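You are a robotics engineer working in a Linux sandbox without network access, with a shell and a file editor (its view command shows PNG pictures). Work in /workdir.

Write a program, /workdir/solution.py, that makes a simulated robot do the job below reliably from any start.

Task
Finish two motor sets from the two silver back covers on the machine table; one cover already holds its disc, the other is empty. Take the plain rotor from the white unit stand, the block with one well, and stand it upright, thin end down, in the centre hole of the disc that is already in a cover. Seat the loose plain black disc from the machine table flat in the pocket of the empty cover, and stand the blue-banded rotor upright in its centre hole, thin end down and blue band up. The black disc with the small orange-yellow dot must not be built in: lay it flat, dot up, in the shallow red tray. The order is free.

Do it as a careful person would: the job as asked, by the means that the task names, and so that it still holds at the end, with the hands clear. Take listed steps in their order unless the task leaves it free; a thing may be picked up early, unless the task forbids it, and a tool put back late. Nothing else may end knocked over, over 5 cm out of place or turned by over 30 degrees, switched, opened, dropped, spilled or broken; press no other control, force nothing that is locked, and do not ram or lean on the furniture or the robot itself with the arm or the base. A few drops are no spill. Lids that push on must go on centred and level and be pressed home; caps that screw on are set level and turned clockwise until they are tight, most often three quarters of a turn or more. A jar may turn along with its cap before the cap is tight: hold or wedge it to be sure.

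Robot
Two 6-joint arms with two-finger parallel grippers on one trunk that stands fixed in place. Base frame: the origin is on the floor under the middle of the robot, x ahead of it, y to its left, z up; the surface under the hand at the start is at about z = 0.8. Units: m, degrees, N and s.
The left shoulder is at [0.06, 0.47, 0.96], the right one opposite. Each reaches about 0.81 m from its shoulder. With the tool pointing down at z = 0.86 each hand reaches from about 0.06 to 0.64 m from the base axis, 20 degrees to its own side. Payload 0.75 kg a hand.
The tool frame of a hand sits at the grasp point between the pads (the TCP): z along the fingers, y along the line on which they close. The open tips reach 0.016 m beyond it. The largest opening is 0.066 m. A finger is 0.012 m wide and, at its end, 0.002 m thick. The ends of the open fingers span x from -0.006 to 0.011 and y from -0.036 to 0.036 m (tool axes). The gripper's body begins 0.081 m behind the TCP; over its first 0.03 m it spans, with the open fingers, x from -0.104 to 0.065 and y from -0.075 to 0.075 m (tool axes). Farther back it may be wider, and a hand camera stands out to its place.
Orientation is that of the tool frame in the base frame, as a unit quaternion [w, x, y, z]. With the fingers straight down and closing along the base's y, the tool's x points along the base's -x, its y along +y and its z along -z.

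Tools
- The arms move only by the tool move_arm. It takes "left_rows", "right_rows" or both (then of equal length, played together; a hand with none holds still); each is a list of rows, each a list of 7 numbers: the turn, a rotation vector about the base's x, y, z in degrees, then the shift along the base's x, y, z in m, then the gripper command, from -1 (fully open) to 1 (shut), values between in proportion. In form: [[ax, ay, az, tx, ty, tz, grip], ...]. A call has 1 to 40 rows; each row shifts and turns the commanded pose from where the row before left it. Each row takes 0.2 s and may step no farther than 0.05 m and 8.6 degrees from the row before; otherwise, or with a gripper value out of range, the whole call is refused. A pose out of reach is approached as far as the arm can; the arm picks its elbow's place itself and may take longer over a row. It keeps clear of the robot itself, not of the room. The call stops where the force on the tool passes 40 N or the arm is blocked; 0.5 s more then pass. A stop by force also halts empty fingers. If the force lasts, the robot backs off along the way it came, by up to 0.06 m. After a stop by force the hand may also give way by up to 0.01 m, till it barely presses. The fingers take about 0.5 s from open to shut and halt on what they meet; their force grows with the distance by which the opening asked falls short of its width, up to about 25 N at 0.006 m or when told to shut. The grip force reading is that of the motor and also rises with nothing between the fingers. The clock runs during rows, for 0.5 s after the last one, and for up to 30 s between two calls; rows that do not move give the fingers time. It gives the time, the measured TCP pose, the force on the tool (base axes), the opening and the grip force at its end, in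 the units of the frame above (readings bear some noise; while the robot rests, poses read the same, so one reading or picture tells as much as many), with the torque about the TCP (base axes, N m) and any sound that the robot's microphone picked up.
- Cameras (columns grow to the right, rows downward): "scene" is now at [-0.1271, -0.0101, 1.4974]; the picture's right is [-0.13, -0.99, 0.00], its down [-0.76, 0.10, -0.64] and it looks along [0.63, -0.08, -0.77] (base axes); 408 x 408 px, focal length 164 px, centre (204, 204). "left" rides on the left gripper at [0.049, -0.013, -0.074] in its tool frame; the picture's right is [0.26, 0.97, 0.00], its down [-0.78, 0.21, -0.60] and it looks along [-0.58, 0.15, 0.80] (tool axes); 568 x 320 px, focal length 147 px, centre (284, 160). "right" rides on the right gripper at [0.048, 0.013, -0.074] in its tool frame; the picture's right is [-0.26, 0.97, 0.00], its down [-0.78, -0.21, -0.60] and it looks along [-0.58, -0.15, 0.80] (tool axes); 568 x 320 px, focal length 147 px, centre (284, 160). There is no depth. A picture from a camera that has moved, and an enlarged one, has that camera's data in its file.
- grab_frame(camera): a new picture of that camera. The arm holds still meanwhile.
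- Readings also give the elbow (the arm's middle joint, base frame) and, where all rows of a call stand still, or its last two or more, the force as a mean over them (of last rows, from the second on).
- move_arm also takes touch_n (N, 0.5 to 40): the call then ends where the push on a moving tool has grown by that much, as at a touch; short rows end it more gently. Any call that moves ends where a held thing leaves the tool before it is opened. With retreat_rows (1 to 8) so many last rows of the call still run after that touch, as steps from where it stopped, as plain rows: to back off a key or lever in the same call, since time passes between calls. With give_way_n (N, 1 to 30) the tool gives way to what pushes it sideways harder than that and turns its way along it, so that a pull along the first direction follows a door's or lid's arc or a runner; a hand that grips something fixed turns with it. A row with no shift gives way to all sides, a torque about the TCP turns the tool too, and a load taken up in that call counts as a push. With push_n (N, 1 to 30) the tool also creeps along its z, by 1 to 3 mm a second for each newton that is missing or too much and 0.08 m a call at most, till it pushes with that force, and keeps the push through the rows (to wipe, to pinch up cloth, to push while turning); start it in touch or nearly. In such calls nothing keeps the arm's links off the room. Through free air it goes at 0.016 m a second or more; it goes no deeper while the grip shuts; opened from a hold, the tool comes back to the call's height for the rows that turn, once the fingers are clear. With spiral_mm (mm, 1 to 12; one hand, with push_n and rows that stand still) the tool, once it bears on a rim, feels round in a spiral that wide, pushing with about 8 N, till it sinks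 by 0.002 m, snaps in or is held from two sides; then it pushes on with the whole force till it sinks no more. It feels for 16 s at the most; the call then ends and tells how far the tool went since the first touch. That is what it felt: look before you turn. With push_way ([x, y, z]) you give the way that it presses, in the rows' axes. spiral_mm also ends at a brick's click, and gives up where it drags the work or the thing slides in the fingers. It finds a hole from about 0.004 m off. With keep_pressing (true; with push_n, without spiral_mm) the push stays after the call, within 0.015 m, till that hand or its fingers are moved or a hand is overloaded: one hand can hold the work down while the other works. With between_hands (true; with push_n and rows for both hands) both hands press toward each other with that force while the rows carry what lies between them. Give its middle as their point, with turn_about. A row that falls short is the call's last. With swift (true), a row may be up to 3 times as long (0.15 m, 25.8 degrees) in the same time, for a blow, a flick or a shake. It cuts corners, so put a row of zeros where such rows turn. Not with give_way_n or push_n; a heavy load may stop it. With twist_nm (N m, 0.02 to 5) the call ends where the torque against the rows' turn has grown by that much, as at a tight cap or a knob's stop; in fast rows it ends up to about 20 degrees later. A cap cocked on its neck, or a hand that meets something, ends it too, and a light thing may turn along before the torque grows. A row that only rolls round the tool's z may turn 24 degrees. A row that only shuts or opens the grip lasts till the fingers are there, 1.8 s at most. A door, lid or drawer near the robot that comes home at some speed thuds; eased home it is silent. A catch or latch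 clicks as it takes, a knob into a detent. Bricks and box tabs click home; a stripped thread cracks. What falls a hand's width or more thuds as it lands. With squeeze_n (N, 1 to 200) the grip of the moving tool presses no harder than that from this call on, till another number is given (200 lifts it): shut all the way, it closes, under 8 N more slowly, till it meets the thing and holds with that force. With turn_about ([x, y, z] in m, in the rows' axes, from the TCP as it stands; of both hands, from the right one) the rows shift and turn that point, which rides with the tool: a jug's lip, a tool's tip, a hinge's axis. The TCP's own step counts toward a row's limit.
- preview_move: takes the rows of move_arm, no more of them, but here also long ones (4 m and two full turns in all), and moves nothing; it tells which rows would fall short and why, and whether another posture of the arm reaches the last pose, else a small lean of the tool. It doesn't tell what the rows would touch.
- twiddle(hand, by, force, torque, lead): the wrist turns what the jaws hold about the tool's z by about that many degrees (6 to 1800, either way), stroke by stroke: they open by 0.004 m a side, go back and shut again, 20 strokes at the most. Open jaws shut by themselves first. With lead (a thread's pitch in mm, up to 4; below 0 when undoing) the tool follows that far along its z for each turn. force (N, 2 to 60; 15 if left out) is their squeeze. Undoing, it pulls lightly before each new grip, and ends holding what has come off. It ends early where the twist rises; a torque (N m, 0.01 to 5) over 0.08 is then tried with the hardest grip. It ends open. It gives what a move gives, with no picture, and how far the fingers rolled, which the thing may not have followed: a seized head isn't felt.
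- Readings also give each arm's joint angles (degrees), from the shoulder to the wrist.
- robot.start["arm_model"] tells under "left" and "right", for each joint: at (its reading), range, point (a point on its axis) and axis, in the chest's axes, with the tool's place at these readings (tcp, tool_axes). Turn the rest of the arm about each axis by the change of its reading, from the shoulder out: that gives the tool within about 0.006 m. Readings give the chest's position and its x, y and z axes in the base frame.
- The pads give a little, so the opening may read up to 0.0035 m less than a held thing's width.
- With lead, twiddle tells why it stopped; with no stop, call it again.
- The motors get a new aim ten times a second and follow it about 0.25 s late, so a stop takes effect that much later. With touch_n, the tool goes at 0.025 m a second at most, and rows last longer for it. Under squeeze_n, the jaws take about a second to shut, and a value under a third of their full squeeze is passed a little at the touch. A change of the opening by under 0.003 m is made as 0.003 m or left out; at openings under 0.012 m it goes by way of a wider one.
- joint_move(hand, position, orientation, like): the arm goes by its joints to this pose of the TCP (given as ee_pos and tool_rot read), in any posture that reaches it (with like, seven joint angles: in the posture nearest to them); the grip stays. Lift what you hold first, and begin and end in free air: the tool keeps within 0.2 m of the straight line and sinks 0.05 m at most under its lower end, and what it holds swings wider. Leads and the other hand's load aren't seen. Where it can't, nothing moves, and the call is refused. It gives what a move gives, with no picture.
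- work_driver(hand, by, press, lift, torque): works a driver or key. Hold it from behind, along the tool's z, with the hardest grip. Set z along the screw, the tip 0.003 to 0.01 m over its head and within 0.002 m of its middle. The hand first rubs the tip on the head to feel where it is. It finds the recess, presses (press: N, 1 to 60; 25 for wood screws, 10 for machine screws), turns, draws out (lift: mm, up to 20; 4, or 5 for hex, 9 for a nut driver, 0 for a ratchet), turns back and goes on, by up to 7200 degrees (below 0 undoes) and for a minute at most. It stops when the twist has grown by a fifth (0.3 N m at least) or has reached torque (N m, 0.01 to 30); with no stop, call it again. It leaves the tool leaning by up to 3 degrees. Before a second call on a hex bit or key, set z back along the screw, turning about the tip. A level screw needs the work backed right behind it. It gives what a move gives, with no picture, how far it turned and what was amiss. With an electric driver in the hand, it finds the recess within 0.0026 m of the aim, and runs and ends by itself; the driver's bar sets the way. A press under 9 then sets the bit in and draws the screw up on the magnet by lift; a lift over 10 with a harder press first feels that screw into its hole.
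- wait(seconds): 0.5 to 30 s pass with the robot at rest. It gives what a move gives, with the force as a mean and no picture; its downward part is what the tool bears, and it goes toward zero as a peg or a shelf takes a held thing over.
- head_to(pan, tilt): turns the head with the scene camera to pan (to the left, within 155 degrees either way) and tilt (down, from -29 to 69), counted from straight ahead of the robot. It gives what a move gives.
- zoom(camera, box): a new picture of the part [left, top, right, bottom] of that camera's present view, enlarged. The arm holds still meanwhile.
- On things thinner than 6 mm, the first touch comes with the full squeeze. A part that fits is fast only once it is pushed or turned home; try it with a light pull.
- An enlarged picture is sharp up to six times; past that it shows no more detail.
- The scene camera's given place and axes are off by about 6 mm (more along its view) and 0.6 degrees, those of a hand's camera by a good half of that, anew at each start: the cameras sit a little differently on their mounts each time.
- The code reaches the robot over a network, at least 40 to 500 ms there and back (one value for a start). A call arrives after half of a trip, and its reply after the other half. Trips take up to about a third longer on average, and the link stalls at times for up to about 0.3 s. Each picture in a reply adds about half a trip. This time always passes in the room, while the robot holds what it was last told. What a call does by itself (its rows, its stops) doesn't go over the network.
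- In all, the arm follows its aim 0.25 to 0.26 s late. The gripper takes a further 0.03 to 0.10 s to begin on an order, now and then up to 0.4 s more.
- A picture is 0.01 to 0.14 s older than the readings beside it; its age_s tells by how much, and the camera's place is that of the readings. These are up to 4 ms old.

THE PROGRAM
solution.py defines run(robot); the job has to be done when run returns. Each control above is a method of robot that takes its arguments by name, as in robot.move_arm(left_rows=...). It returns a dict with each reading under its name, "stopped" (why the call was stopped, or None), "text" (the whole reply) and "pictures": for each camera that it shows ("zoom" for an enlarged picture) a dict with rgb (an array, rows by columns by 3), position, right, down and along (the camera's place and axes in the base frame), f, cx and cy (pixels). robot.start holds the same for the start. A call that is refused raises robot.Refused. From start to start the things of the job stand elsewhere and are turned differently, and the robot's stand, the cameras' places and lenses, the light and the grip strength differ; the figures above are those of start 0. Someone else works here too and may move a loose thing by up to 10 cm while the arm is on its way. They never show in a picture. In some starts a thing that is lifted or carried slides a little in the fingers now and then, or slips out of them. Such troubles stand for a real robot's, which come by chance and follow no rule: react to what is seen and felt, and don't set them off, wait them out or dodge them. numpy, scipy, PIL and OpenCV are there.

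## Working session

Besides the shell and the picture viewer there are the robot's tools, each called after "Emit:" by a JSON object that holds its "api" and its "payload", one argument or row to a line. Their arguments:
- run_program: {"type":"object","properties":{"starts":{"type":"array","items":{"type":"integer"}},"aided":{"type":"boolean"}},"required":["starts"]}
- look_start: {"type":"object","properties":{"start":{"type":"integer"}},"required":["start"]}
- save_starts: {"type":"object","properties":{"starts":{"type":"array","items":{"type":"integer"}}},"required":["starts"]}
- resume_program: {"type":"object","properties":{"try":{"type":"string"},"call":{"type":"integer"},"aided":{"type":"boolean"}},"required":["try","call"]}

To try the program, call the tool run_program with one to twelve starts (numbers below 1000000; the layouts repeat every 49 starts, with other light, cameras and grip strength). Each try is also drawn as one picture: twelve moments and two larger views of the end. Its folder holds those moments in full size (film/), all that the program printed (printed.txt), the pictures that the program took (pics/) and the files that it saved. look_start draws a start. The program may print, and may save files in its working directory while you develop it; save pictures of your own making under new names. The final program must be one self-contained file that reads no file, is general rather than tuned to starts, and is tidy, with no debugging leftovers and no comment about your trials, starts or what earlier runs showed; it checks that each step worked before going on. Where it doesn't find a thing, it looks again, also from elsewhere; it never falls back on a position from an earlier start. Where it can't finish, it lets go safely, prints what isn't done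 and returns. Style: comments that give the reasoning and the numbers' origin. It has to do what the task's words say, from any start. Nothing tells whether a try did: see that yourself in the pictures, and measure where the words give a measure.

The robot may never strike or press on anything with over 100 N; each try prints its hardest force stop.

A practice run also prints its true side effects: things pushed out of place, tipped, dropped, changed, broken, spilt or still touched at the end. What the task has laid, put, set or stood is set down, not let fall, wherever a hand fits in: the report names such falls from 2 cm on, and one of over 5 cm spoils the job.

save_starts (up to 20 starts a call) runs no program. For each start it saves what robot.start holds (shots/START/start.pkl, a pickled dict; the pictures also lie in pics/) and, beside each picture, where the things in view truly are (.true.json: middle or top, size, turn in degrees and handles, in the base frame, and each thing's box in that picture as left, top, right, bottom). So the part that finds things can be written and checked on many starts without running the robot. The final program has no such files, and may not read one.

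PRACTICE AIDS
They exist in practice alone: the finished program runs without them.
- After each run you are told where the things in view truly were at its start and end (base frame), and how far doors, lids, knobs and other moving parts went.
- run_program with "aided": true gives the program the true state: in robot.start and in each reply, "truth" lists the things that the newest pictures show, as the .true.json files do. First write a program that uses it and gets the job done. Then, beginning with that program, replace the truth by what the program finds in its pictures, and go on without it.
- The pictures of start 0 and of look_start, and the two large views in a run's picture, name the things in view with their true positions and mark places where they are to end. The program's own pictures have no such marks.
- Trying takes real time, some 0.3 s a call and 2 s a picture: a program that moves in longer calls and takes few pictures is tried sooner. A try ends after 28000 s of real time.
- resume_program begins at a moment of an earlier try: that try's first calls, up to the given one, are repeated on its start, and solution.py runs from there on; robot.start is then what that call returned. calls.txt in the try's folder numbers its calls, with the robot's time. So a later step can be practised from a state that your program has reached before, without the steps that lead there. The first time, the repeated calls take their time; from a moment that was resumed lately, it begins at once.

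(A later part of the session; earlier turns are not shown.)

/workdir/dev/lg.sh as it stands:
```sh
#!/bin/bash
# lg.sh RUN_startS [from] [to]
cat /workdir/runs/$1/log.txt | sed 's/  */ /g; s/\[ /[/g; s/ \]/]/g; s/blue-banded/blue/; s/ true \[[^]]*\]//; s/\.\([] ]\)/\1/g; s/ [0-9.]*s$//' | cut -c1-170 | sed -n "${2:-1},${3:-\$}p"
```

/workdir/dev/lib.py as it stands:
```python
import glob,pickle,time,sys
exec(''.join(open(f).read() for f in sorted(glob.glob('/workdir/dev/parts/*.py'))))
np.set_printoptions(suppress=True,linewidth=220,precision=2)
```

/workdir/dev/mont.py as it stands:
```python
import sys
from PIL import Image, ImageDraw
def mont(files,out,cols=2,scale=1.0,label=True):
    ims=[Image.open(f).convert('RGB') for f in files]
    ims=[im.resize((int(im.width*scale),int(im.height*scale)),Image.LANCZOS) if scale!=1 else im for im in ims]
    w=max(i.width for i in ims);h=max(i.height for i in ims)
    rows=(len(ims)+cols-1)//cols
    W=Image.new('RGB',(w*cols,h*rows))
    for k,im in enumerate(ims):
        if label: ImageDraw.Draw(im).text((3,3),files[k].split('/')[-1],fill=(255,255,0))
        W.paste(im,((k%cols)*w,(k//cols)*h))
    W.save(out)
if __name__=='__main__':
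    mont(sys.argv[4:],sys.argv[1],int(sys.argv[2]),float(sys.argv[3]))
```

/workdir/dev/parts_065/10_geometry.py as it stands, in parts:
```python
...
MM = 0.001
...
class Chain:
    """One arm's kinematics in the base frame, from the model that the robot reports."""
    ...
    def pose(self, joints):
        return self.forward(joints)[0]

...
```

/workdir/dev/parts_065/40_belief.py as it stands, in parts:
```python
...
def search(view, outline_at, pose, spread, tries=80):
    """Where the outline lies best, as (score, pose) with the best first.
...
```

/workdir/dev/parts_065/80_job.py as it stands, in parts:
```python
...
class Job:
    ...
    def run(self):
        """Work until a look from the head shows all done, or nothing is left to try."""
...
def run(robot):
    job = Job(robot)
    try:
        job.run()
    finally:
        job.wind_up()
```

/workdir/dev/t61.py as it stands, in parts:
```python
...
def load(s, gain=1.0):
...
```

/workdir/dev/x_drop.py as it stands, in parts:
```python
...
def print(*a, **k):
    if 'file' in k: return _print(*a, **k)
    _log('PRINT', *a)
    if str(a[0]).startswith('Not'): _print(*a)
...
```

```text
truly, parts that move: arbor press ram slides from 0 (shut) to 39 (open) mm: 0 at the start, 0 to 0 on the way, 0 at the end; bench scale tare button slides from 0 (shut) to 2 (open) mm: -0 at the start, -0 to -0 on the way, -0 at the end; arbor press lever turns from 0 (shut) to 90 (open) degrees: -0 at the start, -0 to -0 on the way, -0 at the end; top drawer slides from 0 (shut) to 340 (open) mm: 0 at the start, 0 to 0 on the way, 0 at the end; gauge measure button slides from 0 (shut) to 4 (open) mm: -0 at the start, -0 to -0 on the way, -0 at the end; gauge probe slides from 0 (shut) to 60 (open) mm: -0 at the start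, -0 to -0 on the way, -0 at the end; index button slides from 0 (shut) to 4 (open) mm: -0 at the start, -0 to -0 on the way, -0 at the end; back button slides from 0 (shut) to 4 (open) mm: -0 at the start, -0 to -0 on the way, -0 at the end
the right camera does not show the dotted disc where it should be

start 259: the program ran to its end; ended at 345 s after 243 calls; force stops 0; side effects: none; picture: runs/067_start259/film.png
truly, at the start (base frame, m): rotor middle [0.477, 0.065, 0.912], turned -90.0 degrees; inertia disc bore top [0.415, 0.23, 0.798], turned -102.0 degrees; inertia disc middle [0.309, -0.205, 0.804], turned 123.0 degrees; back cover pocket top [0.445, -0.162, 0.813], turned 144.0 degrees; blue banded rotor middle [0.455, -0.252, 0.82], turned -90.0 degrees; inertia disc bore top [0.309, -0.205, 0.785], turned -54.0 degrees; test disc middle [0.358, 0.12, 0.806], turned -174.0 degrees; red reject tray top [0.689, -0.277, 0.803], turned -8.0 degrees; back cover middle [0.445, -0.162, 0.812], turned 146.0 degrees; bench scale middle [0.41, -0.45, 0.809], turned -90.0 degrees; bench scale tare button middle [0.324, -0.505, 0.819], slid to -0.0 (shut 0.0, open 0.002); arbor press ram middle [0.66, -0.45, 1.123], slid to 0.0 (shut 0.0, open 0.039); top drawer middle [0.436, 0.626, 0.637], slid to 0.0 (shut 0.0, open 0.34); red reject tray middle [0.689, -0.277, 0.815], turned -8.0 degrees; white unit stand middle [0.477, 0.065, 0.834], turned -90.0 degrees; green rack middle [0.595, 0.01, 0.811], turned -90.0 degrees
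truly, at the end (base frame, m): rotor middle [0.415, 0.229, 0.88], turned -88.0 degrees; inertia disc bore top [0.415, 0.23, 0.798], turned -102.0 degrees; inertia disc middle [0.445, -0.161, 0.817], turned 17.0 degrees; back cover pocket top [0.445, -0.161, 0.813], turned 144.0 degrees; blue banded rotor middle [0.445, -0.16, 0.88], turned 85.0 degrees; inertia disc bore top [0.445, -0.161, 0.798], turned -160.0 degrees; test disc middle [0.684, -0.277, 0.81], turned 129.0 degrees; red reject tray top [0.689, -0.277, 0.803], turned -8.0 degrees; bench scale tare button middle [0.324, -0.505, 0.819], slid to -0.0 (shut 0.0, open 0.002); bench scale middle [0.41, -0.45, 0.809], turned -90.0 degrees; gauge measure button middle [0.345, -0.668, 0.842], slid to -0.0 (shut 0.0, open 0.004); inertia disc middle [0.415, 0.23, 0.817], turned -90.0 degrees; gauge probe middle [0.4, -0.744, 0.955], slid to -0.0 (shut 0.0, open 0.06); back cover middle [0.415, 0.23, 0.812], turned -90.0 degrees; arbor press ram middle [0.66, -0.45, 1.123], slid to 0.0 (shut 0.0, open 0.039); arbor press lever middle [0.666, -0.495, 1.228], turned to -0.0 degrees (shut 0.0, open 90.0)
truly, parts that move: bench scale tare button slides from 0 (shut) to 2 (open) mm: -0 at the start, -0 to -0 on the way, -0 at the end; arbor press ram slides from 0 (shut) to 39 (open) mm: 0 at the start, 0 to 0 on the way, 0 at the end; top drawer slides from 0 (shut) to 340 (open) mm: 0 at the start, 0 to 0 on the way, 0 at the end; gauge measure button slides from 0 (shut) to 4 (open) mm: -0 at the start, -0 to -0 on the way, -0 at the end; gauge probe slides from 0 (shut) to 60 (open) mm: -0 at the start, -0 to -0 on the way, -0 at the end; arbor press lever turns from 0 (shut) to 90 (open) degrees: -0 at the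 start, -0 to -0 on the way, -0 at the end; index button slides from 0 (shut) to 4 (open) mm: -0 at the start, -0 to -0 on the way, -0 at the end; back button slides from 0 (shut) to 4 (open) mm: -0 at the start, -0 to -0 on the way, -0 at the end
the right arm stopped: stopped in row 7 (right hand): the held thing left the tool; the commanded pose is now the measured one
the plain disc is not in the fingers, which read 0 mm
the right camera does not show the plain disc where it should be
the right arm stopped: stopped in row 12 (right hand): the held thing left the tool; the commanded pose is now the measured one
the plain disc is not in the fingers, which read 0 mm
the right arm stopped: stopped in row 9 (right hand): the held thing left the tool; the commanded pose is now the measured one
the plain disc is not in the fingers, which read 0 mm

start 260: the program ran to its end; ended at 253 s after 153 calls; force stops 0; side effects: none; picture: runs/067_start260/film.png
truly, at the start (base frame, m): rotor middle [0.477, 0.115, 0.912], turned -90.0 degrees; inertia disc bore top [0.415, 0.28, 0.798], turned -102.0 degrees; inertia disc middle [0.335, -0.048, 0.804], turned 46.0 degrees; back cover pocket top [0.454, -0.085, 0.813], turned -112.0 degrees; blue banded rotor middle [0.455, -0.203, 0.82], turned -90.0 degrees; inertia disc bore top [0.335, -0.048, 0.785], turned -131.0 degrees; test disc middle [0.332, 0.083, 0.806], turned -123.0 degrees; red reject tray top [0.681, -0.198, 0.803], turned 18.0 degrees; back cover middle [0.454, -0.085, 0.812], turned -110.0 degrees; white unit stand middle [0.477, 0.115, 0.834], turned -90.0 degrees; inertia disc middle [0.415, 0.28, 0.817], turned -90.0 degrees; back cover middle [0.415, 0.28, 0.812],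 turned -90.0 degrees; bench scale middle [0.41, -0.4, 0.809], turned -90.0 degrees; bench scale tare button middle [0.324, -0.455, 0.819], slid to -0.0 (shut 0.0, open 0.002); press power switch middle [0.576, 0.3, 0.844], turned to 90.0 degrees (shut 0.0, open 90.0); red emergency stop middle [0.615, 0.245, 0.858], slid to 0.0 (shut 0.0, open 0.008)
truly, at the end (base frame, m): rotor middle [0.416, 0.279, 0.88], turned -107.0 degrees; inertia disc bore top [0.416, 0.28, 0.798], turned -103.0 degrees; inertia disc middle [0.455, -0.082, 0.817], turned 31.0 degrees; back cover pocket top [0.456, -0.082, 0.813], turned -112.0 degrees; blue banded rotor middle [0.456, -0.082, 0.88], turned 172.0 degrees; inertia disc bore top [0.455, -0.082, 0.798], turned -146.0 degrees; test disc middle [0.659, -0.205, 0.81], turned -160.0 degrees; red reject tray top [0.681, -0.198, 0.803], turned 18.0 degrees; bench scale tare button middle [0.324, -0.455, 0.819], slid to -0.0 (shut 0.0, open 0.002); bench scale middle [0.41, -0.4, 0.809], turned -90.0 degrees; gauge measure button middle [0.345, -0.618, 0.842], slid to -0.0 (shut 0.0, open 0.004); gauge probe middle [0.4, -0.694, 0.955], slid to -0.0 (shut 0.0, open 0.06); inertia disc middle [0.416, 0.28, 0.817], turned -91.0 degrees; back cover middle [0.415, 0.28, 0.812], turned -90.0 degrees; press power switch middle [0.576, 0.3, 0.844], turned to 90.0 degrees (shut 0.0, open 90.0); arbor press ram middle [0.66, -0.4, 1.123], slid to 0.0 (shut 0.0, open 0.039)
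truly, parts that move: bench scale tare button slides from 0 (shut) to 2 (open) mm: -0 at the start, -0 to -0 on the way, -0 at the end; press power switch turns from 0 (shut) to 90 (open) degrees: 90 at the start, 90 to 90 on the way, 90 at the end; red emergency stop slides from 0 (shut) to 8 (open) mm: 0 at the start, 0 to 0 on the way, 0 at the end; gauge measure button slides from 0 (shut) to 4 (open) mm: -0 at the start, -0 to -0 on the way, -0 at the end; gauge probe slides from 0 (shut) to 60 (open) mm: -0 at the start, -0 to -0 on the way, -0 at the end; arbor press ram slides from 0 (shut) to 39 (open) mm: 0 at the start, 0 to 0 on the way, 0 at the end; back button slides from 0 (shut) to 4 (open) mm: -0 at the start, -0 to -0 on the way, -0 at the end; press button slides from 0 (shut) to 4 (open) mm: -0 at the start, -0 to -0 on the way, -0 at the end
the right camera does not show the blue-banded rotor where it should be

start 261: the program ran to its end; ended at 325 s after 199 calls; force stops 0; side effects: none; picture: runs/067_start261/film.png
truly, at the start (base frame, m): rotor middle [0.477, 0.115, 0.912], turned -90.0 degrees; inertia disc bore top [0.415, 0.28, 0.798], turned -102.0 degrees; inertia disc middle [0.304, -0.148, 0.804], turned -123.0 degrees; back cover pocket top [0.435, -0.078, 0.813], turned 8.0 degrees; blue banded rotor middle [0.455, -0.202, 0.82], turned -90.0 degrees; inertia disc bore top [0.304, -0.148, 0.785], turned 60.0 degrees; test disc middle [0.32, 0.173, 0.806], turned -69.0 degrees; red reject tray top [0.712, -0.182, 0.803], turned 92.0 degrees; back cover middle [0.435, -0.078, 0.812], turned 10.0 degrees; white unit stand middle [0.477, 0.115, 0.834], turned -90.0 degrees; bench scale middle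 [0.41, -0.4, 0.809], turned -90.0 degrees; bench scale tare button middle [0.324, -0.455, 0.819], slid to -0.0 (shut 0.0, open 0.002); top drawer middle [0.436, 0.676, 0.637], slid to 0.0 (shut 0.0, open 0.34); green rack middle [0.595, 0.06, 0.811], turned -90.0 degrees
truly, at the end (base frame, m): rotor middle [0.415, 0.279, 0.88], turned -104.0 degrees; inertia disc bore top [0.415, 0.279, 0.798], turned -102.0 degrees; inertia disc middle [0.436, -0.077, 0.817], turned -57.0 degrees; back cover pocket top [0.435, -0.078, 0.813], turned 8.0 degrees; blue banded rotor middle [0.436, -0.078, 0.88], turned 84.0 degrees; inertia disc bore top [0.436, -0.077, 0.798], turned 126.0 degrees; test disc middle [0.69, -0.208, 0.81], turned -113.0 degrees; red reject tray top [0.712, -0.183, 0.803], turned 92.0 degrees; bench scale tare button middle [0.324, -0.455, 0.819], slid to -0.0 (shut 0.0, open 0.002); bench scale middle [0.41, -0.4, 0.809], turned -90.0 degrees; gauge measure button middle [0.345, -0.618, 0.842], slid to -0.0 (shut 0.0, open 0.004); inertia disc middle [0.415, 0.279, 0.817], turned -90.0 degrees; back cover middle [0.415, 0.28, 0.812], turned -90.0 degrees; arbor press ram middle [0.66, -0.4, 1.123], slid to 0.0 (shut 0.0, open 0.039); press power switch middle [0.576, 0.3, 0.844], turned to 90.0 degrees (shut 0.0, open 90.0); arbor press lever middle [0.666, -0.445, 1.228], turned to -0.0 degrees (shut 0.0, open 90.0)
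truly, parts that move: bench scale tare button slides from 0 (shut) to 2 (open) mm: -0 at the start, -0 to -0 on the way, -0 at the end; top drawer slides from 0 (shut) to 340 (open) mm: 0 at the start, 0 to 0 on the way, 0 at the end; gauge measure button slides from 0 (shut) to 4 (open) mm: -0 at the start, -0 to -0 on the way, -0 at the end; arbor press ram slides from 0 (shut) to 39 (open) mm: 0 at the start, 0 to 0 on the way, 0 at the end; arbor press lever turns from 0 (shut) to 90 (open) degrees: -0 at the start, -0 to -0 on the way, -0 at the end; gauge air valve turns from 0 (shut) to 90 (open) degrees: 0 at the start, 0 to 0 on the way, 0 at the end; balancer lid turns from 0 (shut) to 95 (open) degrees: -0 at the start, -0 to -0 on the way, -0 at the end; press power switch turns from 0 (shut) to 90 (open) degrees: 90 at the start, 90 to 90 on the way, 90 at the end
the right camera does not show the plain disc where it should be
the right arm stopped: stopped in row 14 (right hand): the held thing left the tool; the commanded pose is now the measured one
the plain disc is not in the fingers, which read 0 mm

start 262: the program ran to its end; ended at 487 s after 353 calls; force stops 0; side effects: test disc doesn't lie flat; picture: runs/067_start262/film.png
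truly, at the start (base frame, m): rotor middle [0.477, 0.065, 0.912], turned -90.0 degrees; inertia disc bore top [0.415, 0.23, 0.798], turned -102.0 degrees; inertia disc middle [0.315, -0.169, 0.804], turned -174.0 degrees; back cover pocket top [0.466, -0.154, 0.813], turned 106.0 degrees; blue banded rotor middle [0.455, -0.252, 0.82], turned -90.0 degrees; inertia disc bore top [0.315, -0.169, 0.785], turned 9.0 degrees; test disc middle [0.339, 0.125, 0.806], turned -109.0 degrees; red reject tray top [0.709, -0.255, 0.803], turned 159.0 degrees; bench scale middle [0.41, -0.45, 0.809], turned -90.0 degrees; arbor press ram middle [0.66, -0.45, 1.123], slid to 0.0 (shut 0.0, open 0.039); back cover middle [0.466, -0.154, 0.812], turned 108.0 degrees; bench scale tare button middle [0.324, -0.505, 0.819], slid to -0.0 (shut 0.0, open 0.002); arbor press lever middle [0.666, -0.495, 1.228], turned to -0.0 degrees (shut 0.0, open 90.0); red reject tray middle [0.709, -0.255, 0.815], turned 159.0 degrees; top drawer middle [0.436, 0.626, 0.637], slid to 0.0 (shut 0.0, open 0.34); gauge measure button middle [0.345, -0.668, 0.842], slid to -0.0 (shut 0.0, open 0.004)
truly, at the end (base frame, m): rotor middle [0.415, 0.229, 0.88], turned -92.0 degrees; inertia disc bore top [0.415, 0.229, 0.798], turned -102.0 degrees; inertia disc middle [0.465, -0.157, 0.817], turned -148.0 degrees; back cover pocket top [0.464, -0.157, 0.813], turned 106.0 degrees; blue banded rotor middle [0.465, -0.156, 0.88], turned 84.0 degrees; inertia disc bore top [0.465, -0.157, 0.798], turned 35.0 degrees; test disc middle [0.532, -0.14, 0.83], turned -2.0 degrees; red reject tray top [0.71, -0.256, 0.803], turned 159.0 degrees; bench scale tare button middle [0.324, -0.505, 0.819],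 slid to -0.0 (shut 0.0, open 0.002); bench scale middle [0.41, -0.45, 0.809], turned -90.0 degrees; gauge measure button middle [0.345, -0.668, 0.842], slid to -0.0 (shut 0.0, open 0.004); inertia disc middle [0.415, 0.229, 0.817], turned -90.0 degrees; back button middle [0.572, 0.4, 0.839], slid to -0.0 (shut 0.0, open 0.004); back cover middle [0.415, 0.23, 0.812], turned -90.0 degrees; gauge probe middle [0.4, -0.744, 0.955], slid to -0.0 (shut 0.0, open 0.06); press button middle [0.572, 0.35, 0.839], slid to -0.0 (shut 0.0, open 0.004)
truly, parts that move: arbor press ram slides from 0 (shut) to 39 (open) mm: 0 at the start, 0 to 0 on the way, 0 at the end; bench scale tare button slides from 0 (shut) to 2 (open) mm: -0 at the start, -0 to -0 on the way, -0 at the end; arbor press lever turns from 0 (shut) to 90 (open) degrees: -0 at the start, -0 to -0 on the way, -0 at the end; top drawer slides from 0 (shut) to 340 (open) mm: 0 at the start, 0 to 0 on the way, 0 at the end; gauge measure button slides from 0 (shut) to 4 (open) mm: -0 at the start, -0 to -0 on the way, -0 at the end; gauge probe slides from 0 (shut) to 60 (open) mm: -0 at the start, -0 to -0 on the way, -0 at the end; press power switch turns from 0 (shut) to 90 (open) degrees: 90 at the start, 90 to 90 on the way, 90 at the end; index button slides from 0 (shut) to 4 (open) mm: -0 at the start, -0 to -0 on the way, -0 at the end
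the right camera does not show the plain disc where it should be
the right arm stopped: stopped in row 26 (right hand): the held thing left the tool; the commanded pose is now the measured one
the dotted disc is not in the fingers, which read 0 mm
Not done: the dotted disc is not seen in place in the tray.

start 263: the program ran to its end; ended at 258 s after 169 calls; force stops 0; side effects: none; picture: runs/067_start263/film.png
truly, at the start (base frame, m): rotor middle [0.527, 0.065, 0.912], turned -90.0 degrees; inertia disc bore top [0.465, 0.23, 0.798], turned -102.0 degrees; inertia disc middle [0.35, -0.11, 0.804], turned 96.0 degrees; back cover pocket top [0.495, -0.075, 0.813], turned 20.0 degrees; blue banded rotor middle [0.505, -0.253, 0.82], turned -90.0 degrees; inertia disc bore top [0.35, -0.11, 0.785], turned -81.0 degrees; test disc middle [0.399, 0.072, 0.806], turned -80.0 degrees; red reject tray top [0.698, -0.262, 0.803], turned -20.0 degrees; back cover middle [0.495, -0.075, 0.812], turned 22.0 degrees; bench scale middle [0.46, -0.45, 0.809], turned -90.0 degrees; bench scale tare button middle [0.374, -0.505, 0.819], slid to -0.0 (shut 0.0, open 0.002); top drawer middle [0.486, 0.626, 0.637], slid to 0.0 (shut 0.0, open 0.34); white unit stand middle [0.527, 0.065, 0.834], turned -90.0 degrees; back button middle [0.622, 0.4, 0.839], slid to -0.0 (shut 0.0, open 0.004); red reject tray middle [0.698, -0.262, 0.815], turned -20.0 degrees; arbor press ram middle [0.71, -0.45, 1.123], slid to 0.0 (shut 0.0, open 0.039)
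truly, at the end (base frame, m): rotor middle [0.464, 0.23, 0.88], turned -103.0 degrees; inertia disc bore top [0.465, 0.23, 0.798], turned -102.0 degrees; inertia disc middle [0.496, -0.075, 0.817], turned 109.0 degrees; back cover pocket top [0.496, -0.076, 0.813], turned 20.0 degrees; blue banded rotor middle [0.496, -0.075, 0.88], turned 68.0 degrees; inertia disc bore top [0.496, -0.075, 0.798], turned -68.0 degrees; test disc middle [0.675, -0.255, 0.81], turned -139.0 degrees; red reject tray top [0.698, -0.262, 0.803], turned -20.0 degrees; bench scale tare button middle [0.374, -0.505, 0.819], slid to -0.0 (shut 0.0, open 0.002); bench scale middle [0.46, -0.45, 0.809], turned -90.0 degrees; gauge measure button middle [0.395, -0.668, 0.842], slid to -0.0 (shut 0.0, open 0.004); inertia disc middle [0.465, 0.23, 0.817], turned -90.0 degrees; back cover middle [0.465, 0.23, 0.812], turned -90.0 degrees; back button middle [0.622, 0.4, 0.839], slid to -0.0 (shut 0.0, open 0.004); arbor press ram middle [0.71, -0.45, 1.123], slid to 0.0 (shut 0.0, open 0.039); arbor press lever middle [0.716, -0.495, 1.228], turned to -0.0 degrees (shut 0.0, open 90.0)
truly, parts that move: bench scale tare button slides from 0 (shut) to 2 (open) mm: -0 at the start, -0 to -0 on the way, -0 at the end; top drawer slides from 0 (shut) to 340 (open) mm: 0 at the start, 0 to 0 on the way, 0 at the end; back button slides from 0 (shut) to 4 (open) mm: -0 at the start, -0 to -0 on the way, -0 at the end; arbor press ram slides from 0 (shut) to 39 (open) mm: 0 at the start, 0 to 0 on the way, 0 at the end; gauge measure button slides from 0 (shut) to 4 (open) mm: -0 at the start, -0 to -0 on the way, -0 at the end; gauge probe slides from 0 (shut) to 60 (open) mm: -0 at the start, -0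 to -0 on the way, -0 at the end; arbor press lever turns from 0 (shut) to 90 (open) degrees: -0 at the start, -0 to -0 on the way, -0 at the end; index button slides from 0 (shut) to 4 (open) mm: -0 at the start, -0 to -0 on the way, -0 at the end
```

```bash
cd /workdir/dev; ./lg.sh 067_start262 | grep -v " v[0-9][0-9][0-9] " | cut -c1-175 | grep -A60 "TAKE dotted" | grep -v " line miss\| edge miss\|fingers " | head -60; python3 - <<'E'
import glob,os
fs=sorted(glob.glob('/workdir/runs/067_start262/pics/*.png'))
print(len(fs), [os.path.basename(f) for f in fs[-45:]])
E
```

```text
 159.3 c102 TAKE dotted disc right lean 35
 162.5 c103 jaws 66 -> 66.0
 167.5 c104 travel right to [334 118.1 883.9] miss [-0.1 0.7 -2.9 -0.5 0.2 0.1] q [69 45.9 59.2 -19.1 44.8 37.2] zero [0.3 -0.2 0.8 -1.3 -0.5 -1.3]
 180.2 c116 jaws 0 -> 59.5
 180.2 c117 taken; grip error [-0.3 0 0.8 0.1 0.7 0]
 180.2 c117 SET dotted disc
 183.9 c119 relieved q [68.5 46.9 60.1 -17.5 41.7 34.4] over -0.9 limit 10.7
 190.8 c120 PRINT the right arm stopped: stopped in row 26 (right hand): the held thing left the tool; the commanded pose is now the measured one
 190.8 c120 PRINT the dotted disc is not in the fingers, which read 0 mm
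 192.3 c121 jaws 14 -> 13.9
 200.4 c122 travel right to [330 -440 1040] miss [-1 -0.1 -0 0.1 0.1 -0.1] q [5.9 -16.6 110.8 1.3 85.7 7.6] zero [0.3 0.2 0.4 -1.1 -0.3 -1.3]
 200.4 c131 find dotted disc MISSING
 200.4 c131 STOCK done [1, 1, 0, 0]
 200.4 c131 SEARCH
 213.1 c132 travel right to [420 -120 1060] miss [0.5 -0.6 -2 -0.5 0.2 -0] q [53 15.3 74.5 -23.8 73 58.4] zero [0.3 0.2 0.4 -1.2 -0.3 -1.3]
 213.1 c148 find dotted disc MISSING
 236.4 c149 travel right to [330 -440 1040] miss [1.8 0.6 0 0.3 0.1 -0.3] q [5.8 -16.1 110.4 1.3 85.5 8] zero [0.3 0.2 0.3 -1 -0.2 -1.5]
 242.6 c150 travel left to [420 120 1060] miss [-0.7 -0.2 0.5 0.3 -0 0] q [54.8 15.1 74.8 -27.2 72.6 59.2] zero [-1.2 0.2 -0 2.2 0.3 -1.9]
 242.6 c165 find dotted disc MISSING
 262.9 c166 travel left to [330 440 1040] miss [1.3 1.3 -0.2 0 -0 -0.2] q [7.2 -16.4 111 -2.6 85.1 7.9] zero [-1.1 0.3 -0 2.5 0.1 -2]
 262.9 c166 TAKE blue rotor right lean 55
 265.3 c167 jaws 54 -> 53.9
 272.9 c168 travel right to [450.5 -254.4 914.4] miss [-0.3 0 -2.4 -0.1 0 0] q [22.9 44.8 55.2 15 112 26] zero [0.2 0.2 0.3 -1 -0.2 -1.5]
 284.6 c177 jaws 0 -> 39.1
 284.6 c178 taken; grip error [0 0 -0.8 0.4 0.1 -0]
 284.6 c178 SET blue rotor
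 284.6 c178 DRAG [-45 -0 -0]
 291.8 c183 relieved q [25.5 38.6 75.6 13.2 97.4 21.2] over -0.7 limit 10.7
 300.2 c184 travel right to [465.3 -164.5 917.5] miss [-0.2 1.1 -1.9 0.3 -0.1 0.5] q [18.6 26.6 99.2 71.6 57.9 -113.8] zero [0.2 0.1 0.4 -0.9 -0.1 -1.6]
 312.7 c198 dip miss [-1.3 -0.5 0.3 -1.3 1.6] F [7 1 -11]
 322.7 c205 dip miss [2.6 4.1 13.2 1.7 -0.2] F [-6 -2 1]
249 ['337_zoom.png', '338_zoom.png', '339_zoom.png', '340_zoom.png', '341_zoom.png', '343_zoom.png', '344_zoom.png', '345_zoom.png', '346_right.png', '347_zoom.png', '348_zoom.png', '349_zoom.png', '350_zoom.png', '351_zoom.png', '352_zoom.png', '353_zoom.png', '354_zoom.png', '355_zoom.png', '356_zoom.png', '357_zoom.png', '358_zoom.png', '362_zoom.png', '363_zoom.png', '364_left.png', '365_zoom.png', '366_zoom.png', '367_zoom.png', '368_zoom.png', '369_zoom.png', '370_zoom.png', '371_zoom.png', '372_zoom.png', '373_zoom.png', '374_zoom.png', '375_zoom.png', '376_zoom.png', '378_scene.png', '379_zoom.png', '380_zoom.png', '381_zoom.png', '382_zoom.png', '383_zoom.png', '384_zoom.png', '385_zoom.png', '386_zoom.png']
```

```bash
cd /workdir/dev; P=../runs/067_start262/pics; ls $P | grep png | sed -n '/^12[0-9]\|^13[0-9]/p' | tr '\n' ' '; python3 mont.py /tmp/m.png 4 0.8 $(ls $P/*.png | grep -E '/(12[5-9]|13[0-2])_zoom')
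```

```text
120_zoom.png 123_zoom.png 124_zoom.png 126_zoom.png 128_zoom.png 130_zoom.png 137_zoom.png 139_zoom.png 
```

View /tmp/m.png

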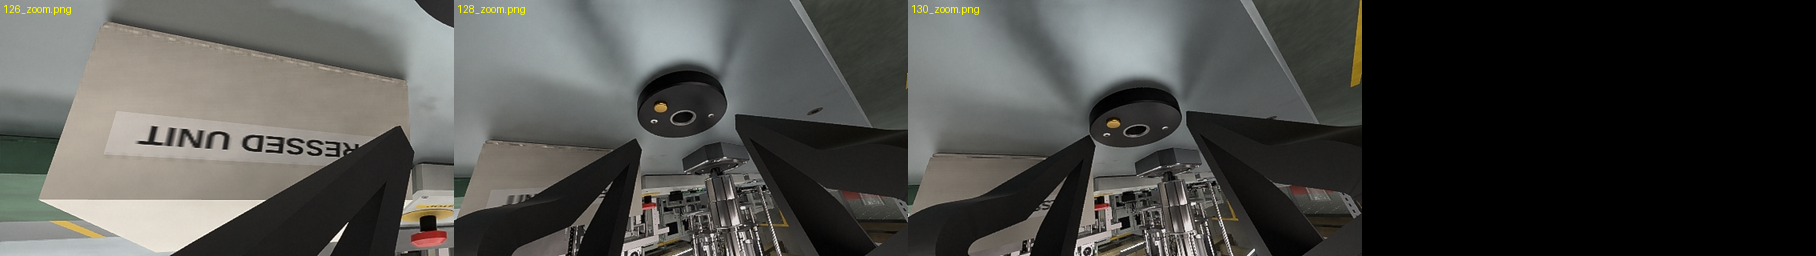

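```bash
cd /workdir/dev; P=../runs/067_start262/pics; ls $P | grep png | grep -v zoom | tr '\n' ' '; n=$(ls $P | grep _scene.png | sed -n 5p | cut -c1-3); echo; python3 - <<'E'
import glob,os,subprocess
P='/workdir/runs/067_start262/pics/'
fs=sorted(glob.glob(P+'*.png'))
idx=[i for i,f in enumerate(fs) if f.endswith('_scene.png') and int(os.path.basename(f)[:3])>139][0]
print(fs[idx])
subprocess.run(['python3','mont.py','/tmp/m.png','4','1.0']+fs[idx+1:idx+9])
E
```

```text
000_left.png 000_right.png 000_scene.png 006_scene.png 073_scene.png 144_scene.png 158_right.png 176_left.png 256_right.png 274_left.png 288_scene.png 300_right.png 318_left.png 333_scene.png 346_right.png 364_left.png 378_scene.png 
/workdir/runs/067_start262/pics/144_scene.png
```

View /tmp/m.png

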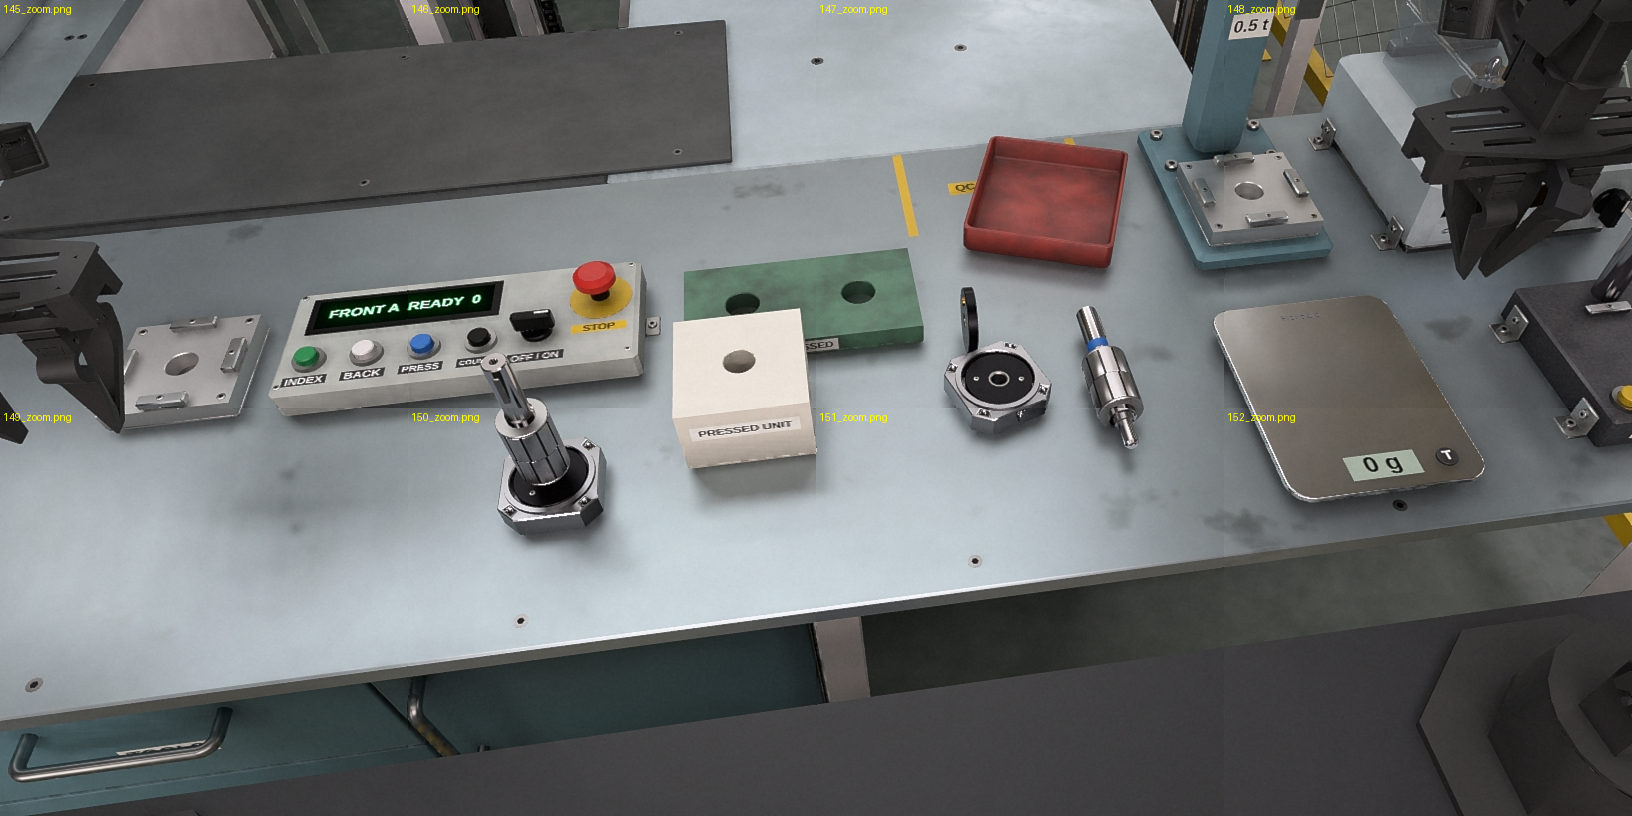

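```bash
cd /workdir/dev; cat t83.py; cat t92.py; sed -n 1,3p ../runs/067_start262/calls.txt; ls ../runs/067_start262 | grep -v "^v[0-9]"
```

```text
from lib import *
import pickle, sys
run = sys.argv[1]; st = pickle.load(open(f'../runs/{run}/start.pkl', 'rb')); M = pickle.load(open(f'../runs/{run}/moves.pkl', 'rb'))
np.set_printoptions(suppress=True, precision=1, linewidth=200)
for m in M:
    if int(sys.argv[2]) <= m['call'] <= int(sys.argv[3]):
        c = Chain(st, m['side']); print(m['call'], m['side'], m['mass'], len(m['path']), c.pose(m['path'][0])[:3, 3] / MM, '->', c.pose(m['after'])[:3, 3] / MM, m['path'][0] / DEG)
import sys,glob,pickle
from lib import *
np.set_printoptions(suppress=True,precision=0,linewidth=200)
for d in sorted(sum([glob.glob('../runs/%s_*'%a) for a in sys.argv[1:]],[])):
    st=pickle.load(open(d+'/start.pkl','rb')); M=pickle.load(open(d+'/moves.pkl','rb'))
    front=World.find_front(View(st['pictures']['scene']))
    for m in M:
        if m['mass']>0.5 and np.abs(m['path'][-1]-m['path'][0]).max()>20*DEG:
            ch=Chain(st,m['side']); P=np.array([ch.pose(q) for q in m['path']])
            up=P[-1][:3,:3].T@UP; tilt=np.degrees(np.arccos(np.clip((P[:,:3,:3]@up)[:,2],-1,1)))
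            print(d[8:],m['side'][0],len(P),'tilt %.0f'%tilt.max(),'edge %.0f'%((P[:,0,3].min()-front)/MM),'zmax %.0f'%(P[:,2,3].max()/MM),m['path'][0]/DEG,m['path'][-1]/DEG)
1 3.7 s move_arm
2 3.8 s zoom
3 9.3 s move_arm
calls.txt
film
film.png
log.txt
moves.pkl
pics
printed.txt
solution.py
start.pkl
```

```bash
cd /workdir/dev; cat > t95.py <<'E'
import glob,re,sys
for d in sorted(glob.glob('../runs/0[4-9]*')):
    n=int(d.split('/')[-1][:3])
    if n<46 or n in (59,60,61,64,65): continue
    try: L=open(d+'/log.txt').read().splitlines()
    except: continue
    if any('provoked' in l for l in L): continue
    for i,l in enumerate(L):
        m=re.search(r'PRINT the (.*) is not in the fingers',l)
        if not m: continue
        name=m.group(1); row=re.search(r'row (\d+)',L[i-1]); 
        phase='carry' if 'relieved' in L[i-2] else 'other'
        f=next((x for x in L[i:] if 'find '+name in x),'')
        face=next((x.split()[-1] for x in L[i:i+120] if 'FACEUP' in x),'')
        if phase=='carry': print(d[8:],name[:12].ljust(12),'row',row and row.group(1),'|',re.sub(r'err \[.*?\]','',f.split(name)[-1])[:70],face)
E
python3 t95.py | sort -k2,3 -k5n
```

```text
056_start183 blue-banded  row 14 |  BlueRotor  tilt 90.0/90 true [0.409, -0.381, 0.82] 
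066_start249 blue-banded  row 14 |  BlueRotor  tilt 90.0/90 true [0.439, -0.113, 0.82] 
052_start162 dotted disc  row 5 |  Disc  tilt 0.0/0 true [0.361, 0.087, 0.806] 
066_start235 dotted disc  row 5 |  Disc  tilt 0.0/0 true [0.342, -0.014, 0.806] 
052_start162 dotted disc  row 6 |  Disc  tilt 0.0/0 true [0.349, 0.086, 0.806] 
057_start183 dotted disc  row 9 |  Disc  tilt 29.2/149 true [0.692, -0.216, 0.818] False
047_start113 dotted disc  row 18 |  MISSING 
062_start214 dotted disc  row 18 |  Disc  tilt 23.7/26 true [0.57, -0.078, 0.818] 
062_start216 dotted disc  row 21 |  Disc  tilt 1.1/0 true [0.612, -0.034, 0.828] 
052_start157 dotted disc  row 22 |  Disc  tilt 0.0/0 true [0.631, -0.17, 0.806] 
066_start251 dotted disc  row 22 |  Disc  tilt 0.2/0 true [0.584, -0.069, 0.828] 
053_start172 dotted disc  row 25 |  Disc  tilt 0.0/0 true [0.651, -0.186, 0.81] 
056_start183 dotted disc  row 25 |  Disc  tilt 0.1/177 true [0.744, -0.251, 0.809] 
067_start262 dotted disc  row 26 |  MISSING 
063_start224 dotted disc  row 31 |  Disc  tilt 0.1/0 true [0.597, 0.016, 0.828] 
047_start111 dotted disc  row 32 |  Disc  tilt 0.0/0 true [0.71, -0.279, 0.81] 
058_start183 dotted disc  row 36 |  Disc  tilt 0.1/0 true [0.668, -0.301, 0.81] 
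051_start135 plain disc   row 5 |  Disc  tilt 0.0/0 true [0.341, -0.136, 0.804] True
062_start211 plain disc   row 6 |  Disc  tilt 0.0/0 true [0.333, -0.112, 0.804] True
051_start135 plain disc   row 8 |  Disc  tilt 0.0/0 true [0.331, -0.141, 0.804] True
053_start167 plain disc   row 8 |  Disc  tilt 0.0/0 true [0.393, -0.079, 0.804] True
066_start250 plain disc   row 8 |  Disc  tilt 0.0/0 true [0.426, -0.204, 0.804] True
066_start250 plain disc   row 9 |  Disc  tilt 0.0/0 true [0.399, -0.228, 0.804] True
047_start112 plain disc   row 12 |  Disc  tilt 0.0/0 true [0.368, -0.177, 0.804] 
067_start256 plain disc   row 13 |  Disc  tilt 0.0/0 true [0.424, -0.185, 0.804] True
```

```bash
cd /workdir/dev; cat > t96.py <<'E'
import sys,glob,pickle
from lib import *
np.set_printoptions(suppress=True,precision=0,linewidth=200)
import numpy as np
im=np.full((900,1100,3),255,np.uint8)
def px(p): return int((0.4-p[1])*1200), int((0.85-p[0])*1200)
for d in sorted(sum([glob.glob('../runs/%s_*'%a) for a in sys.argv[1:]],[])):
    st=pickle.load(open(d+'/start.pkl','rb')); M=pickle.load(open(d+'/moves.pkl','rb'))
    for m in M:
        if 0<m['mass']<0.5 and len(m['path'])>12:
            ch=Chain(st,m['side']); P=np.array([ch.pose(q)[:3,3] for q in m['path']])
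            if P[-1,0]>0.58:
                print(d[8:],len(P),P[0]/MM,P[-1]/MM,'z',(P[::4,2]-0.815)/MM)
E
python3 t96.py 066 067
```

```text
066_start231 28 [377.  47. 865.] [ 679. -258.  872.] z [ 50. 114. 108. 102.  96.  89.  82.]
066_start232 34 [297.  21. 860.] [ 669. -301.  868.] z [ 45. 102. 102. 101. 101. 100.  99.  98.  75.]
066_start233 26 [303.  47. 860.] [ 644. -198.  870.] z [ 45. 105. 105. 104. 102. 101.  78.]
066_start234 34 [302. -12. 865.] [ 719. -269.  866.] z [ 50. 121. 109.  99.  90.  84.  79.  76.  63.]
066_start235 33 [338. -20. 857.] [ 697. -246.  873.] z [ 42. 116. 107. 100.  93.  87.  84.  82.  58.]
066_start245 29 [351.  69. 859.] [ 635. -266.  871.] z [ 44. 108. 107. 105. 103. 101. 100.  56.]
066_start246 33 [320. 135. 863.] [ 717. -265.  872.] z [ 48. 140. 132. 123. 114. 105.  95.  86.  57.]
066_start247 28 [388.  69. 850.] [ 735. -341.  863.] z [ 35. 101.  98.  96.  94.  94.  96.]
066_start248 33 [309.  16. 863.] [ 623. -346.  870.] z [ 48. 105. 104. 103. 101. 100.  98.  96.  55.]
066_start249 35 [332. -75. 855.] [ 697. -245.  870.] z [40. 89. 81. 74. 69. 66. 66. 70. 78.]
066_start250 25 [ 413. -121.  859.] [ 715. -271.  872.] z [44. 60. 61. 63. 68. 76. 57.]
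067_start252 28 [395. 138. 866.] [ 710. -248.  871.] z [ 51. 124. 116. 107.  99.  90.  82.]
067_start253 28 [307.  76. 856.] [ 622. -224.  870.] z [ 41. 104. 103. 102. 100.  99.  98.]
067_start254 33 [325.  62. 860.] [ 712. -248.  870.] z [ 45. 107. 105. 104. 103. 102. 102. 102.  55.]
067_start255 32 [314.  22. 861.] [ 690. -265.  871.] z [ 46. 104. 102.  99.  96.  91.  86.  81.]
067_start256 31 [346.  83. 858.] [ 708. -284.  870.] z [ 43. 109. 108. 108. 107. 106. 104. 102.]
067_start257 29 [323.  21. 857.] [ 672. -229.  872.] z [ 42. 101. 103. 104. 104. 104. 103.  57.]
067_start258 25 [ 350. -153.  861.] [ 695. -252.  873.] z [46. 60. 60. 63. 69. 77. 58.]
067_start259 30 [349. 127. 861.] [ 685. -269.  872.] z [ 46. 116. 113. 111. 109. 106. 104.  80.]
067_start260 26 [333.  80. 859.] [ 657. -205.  864.] z [ 44. 109.  98.  87.  76.  64.  52.]
067_start261 30 [330. 159. 849.] [ 689. -218.  863.] z [ 34. 106. 104. 102. 100.  99.  97.  72.]
067_start263 25 [399.  67. 857.] [ 676. -256.  869.] z [ 42. 109. 101.  93.  86.  80.  54.]
```

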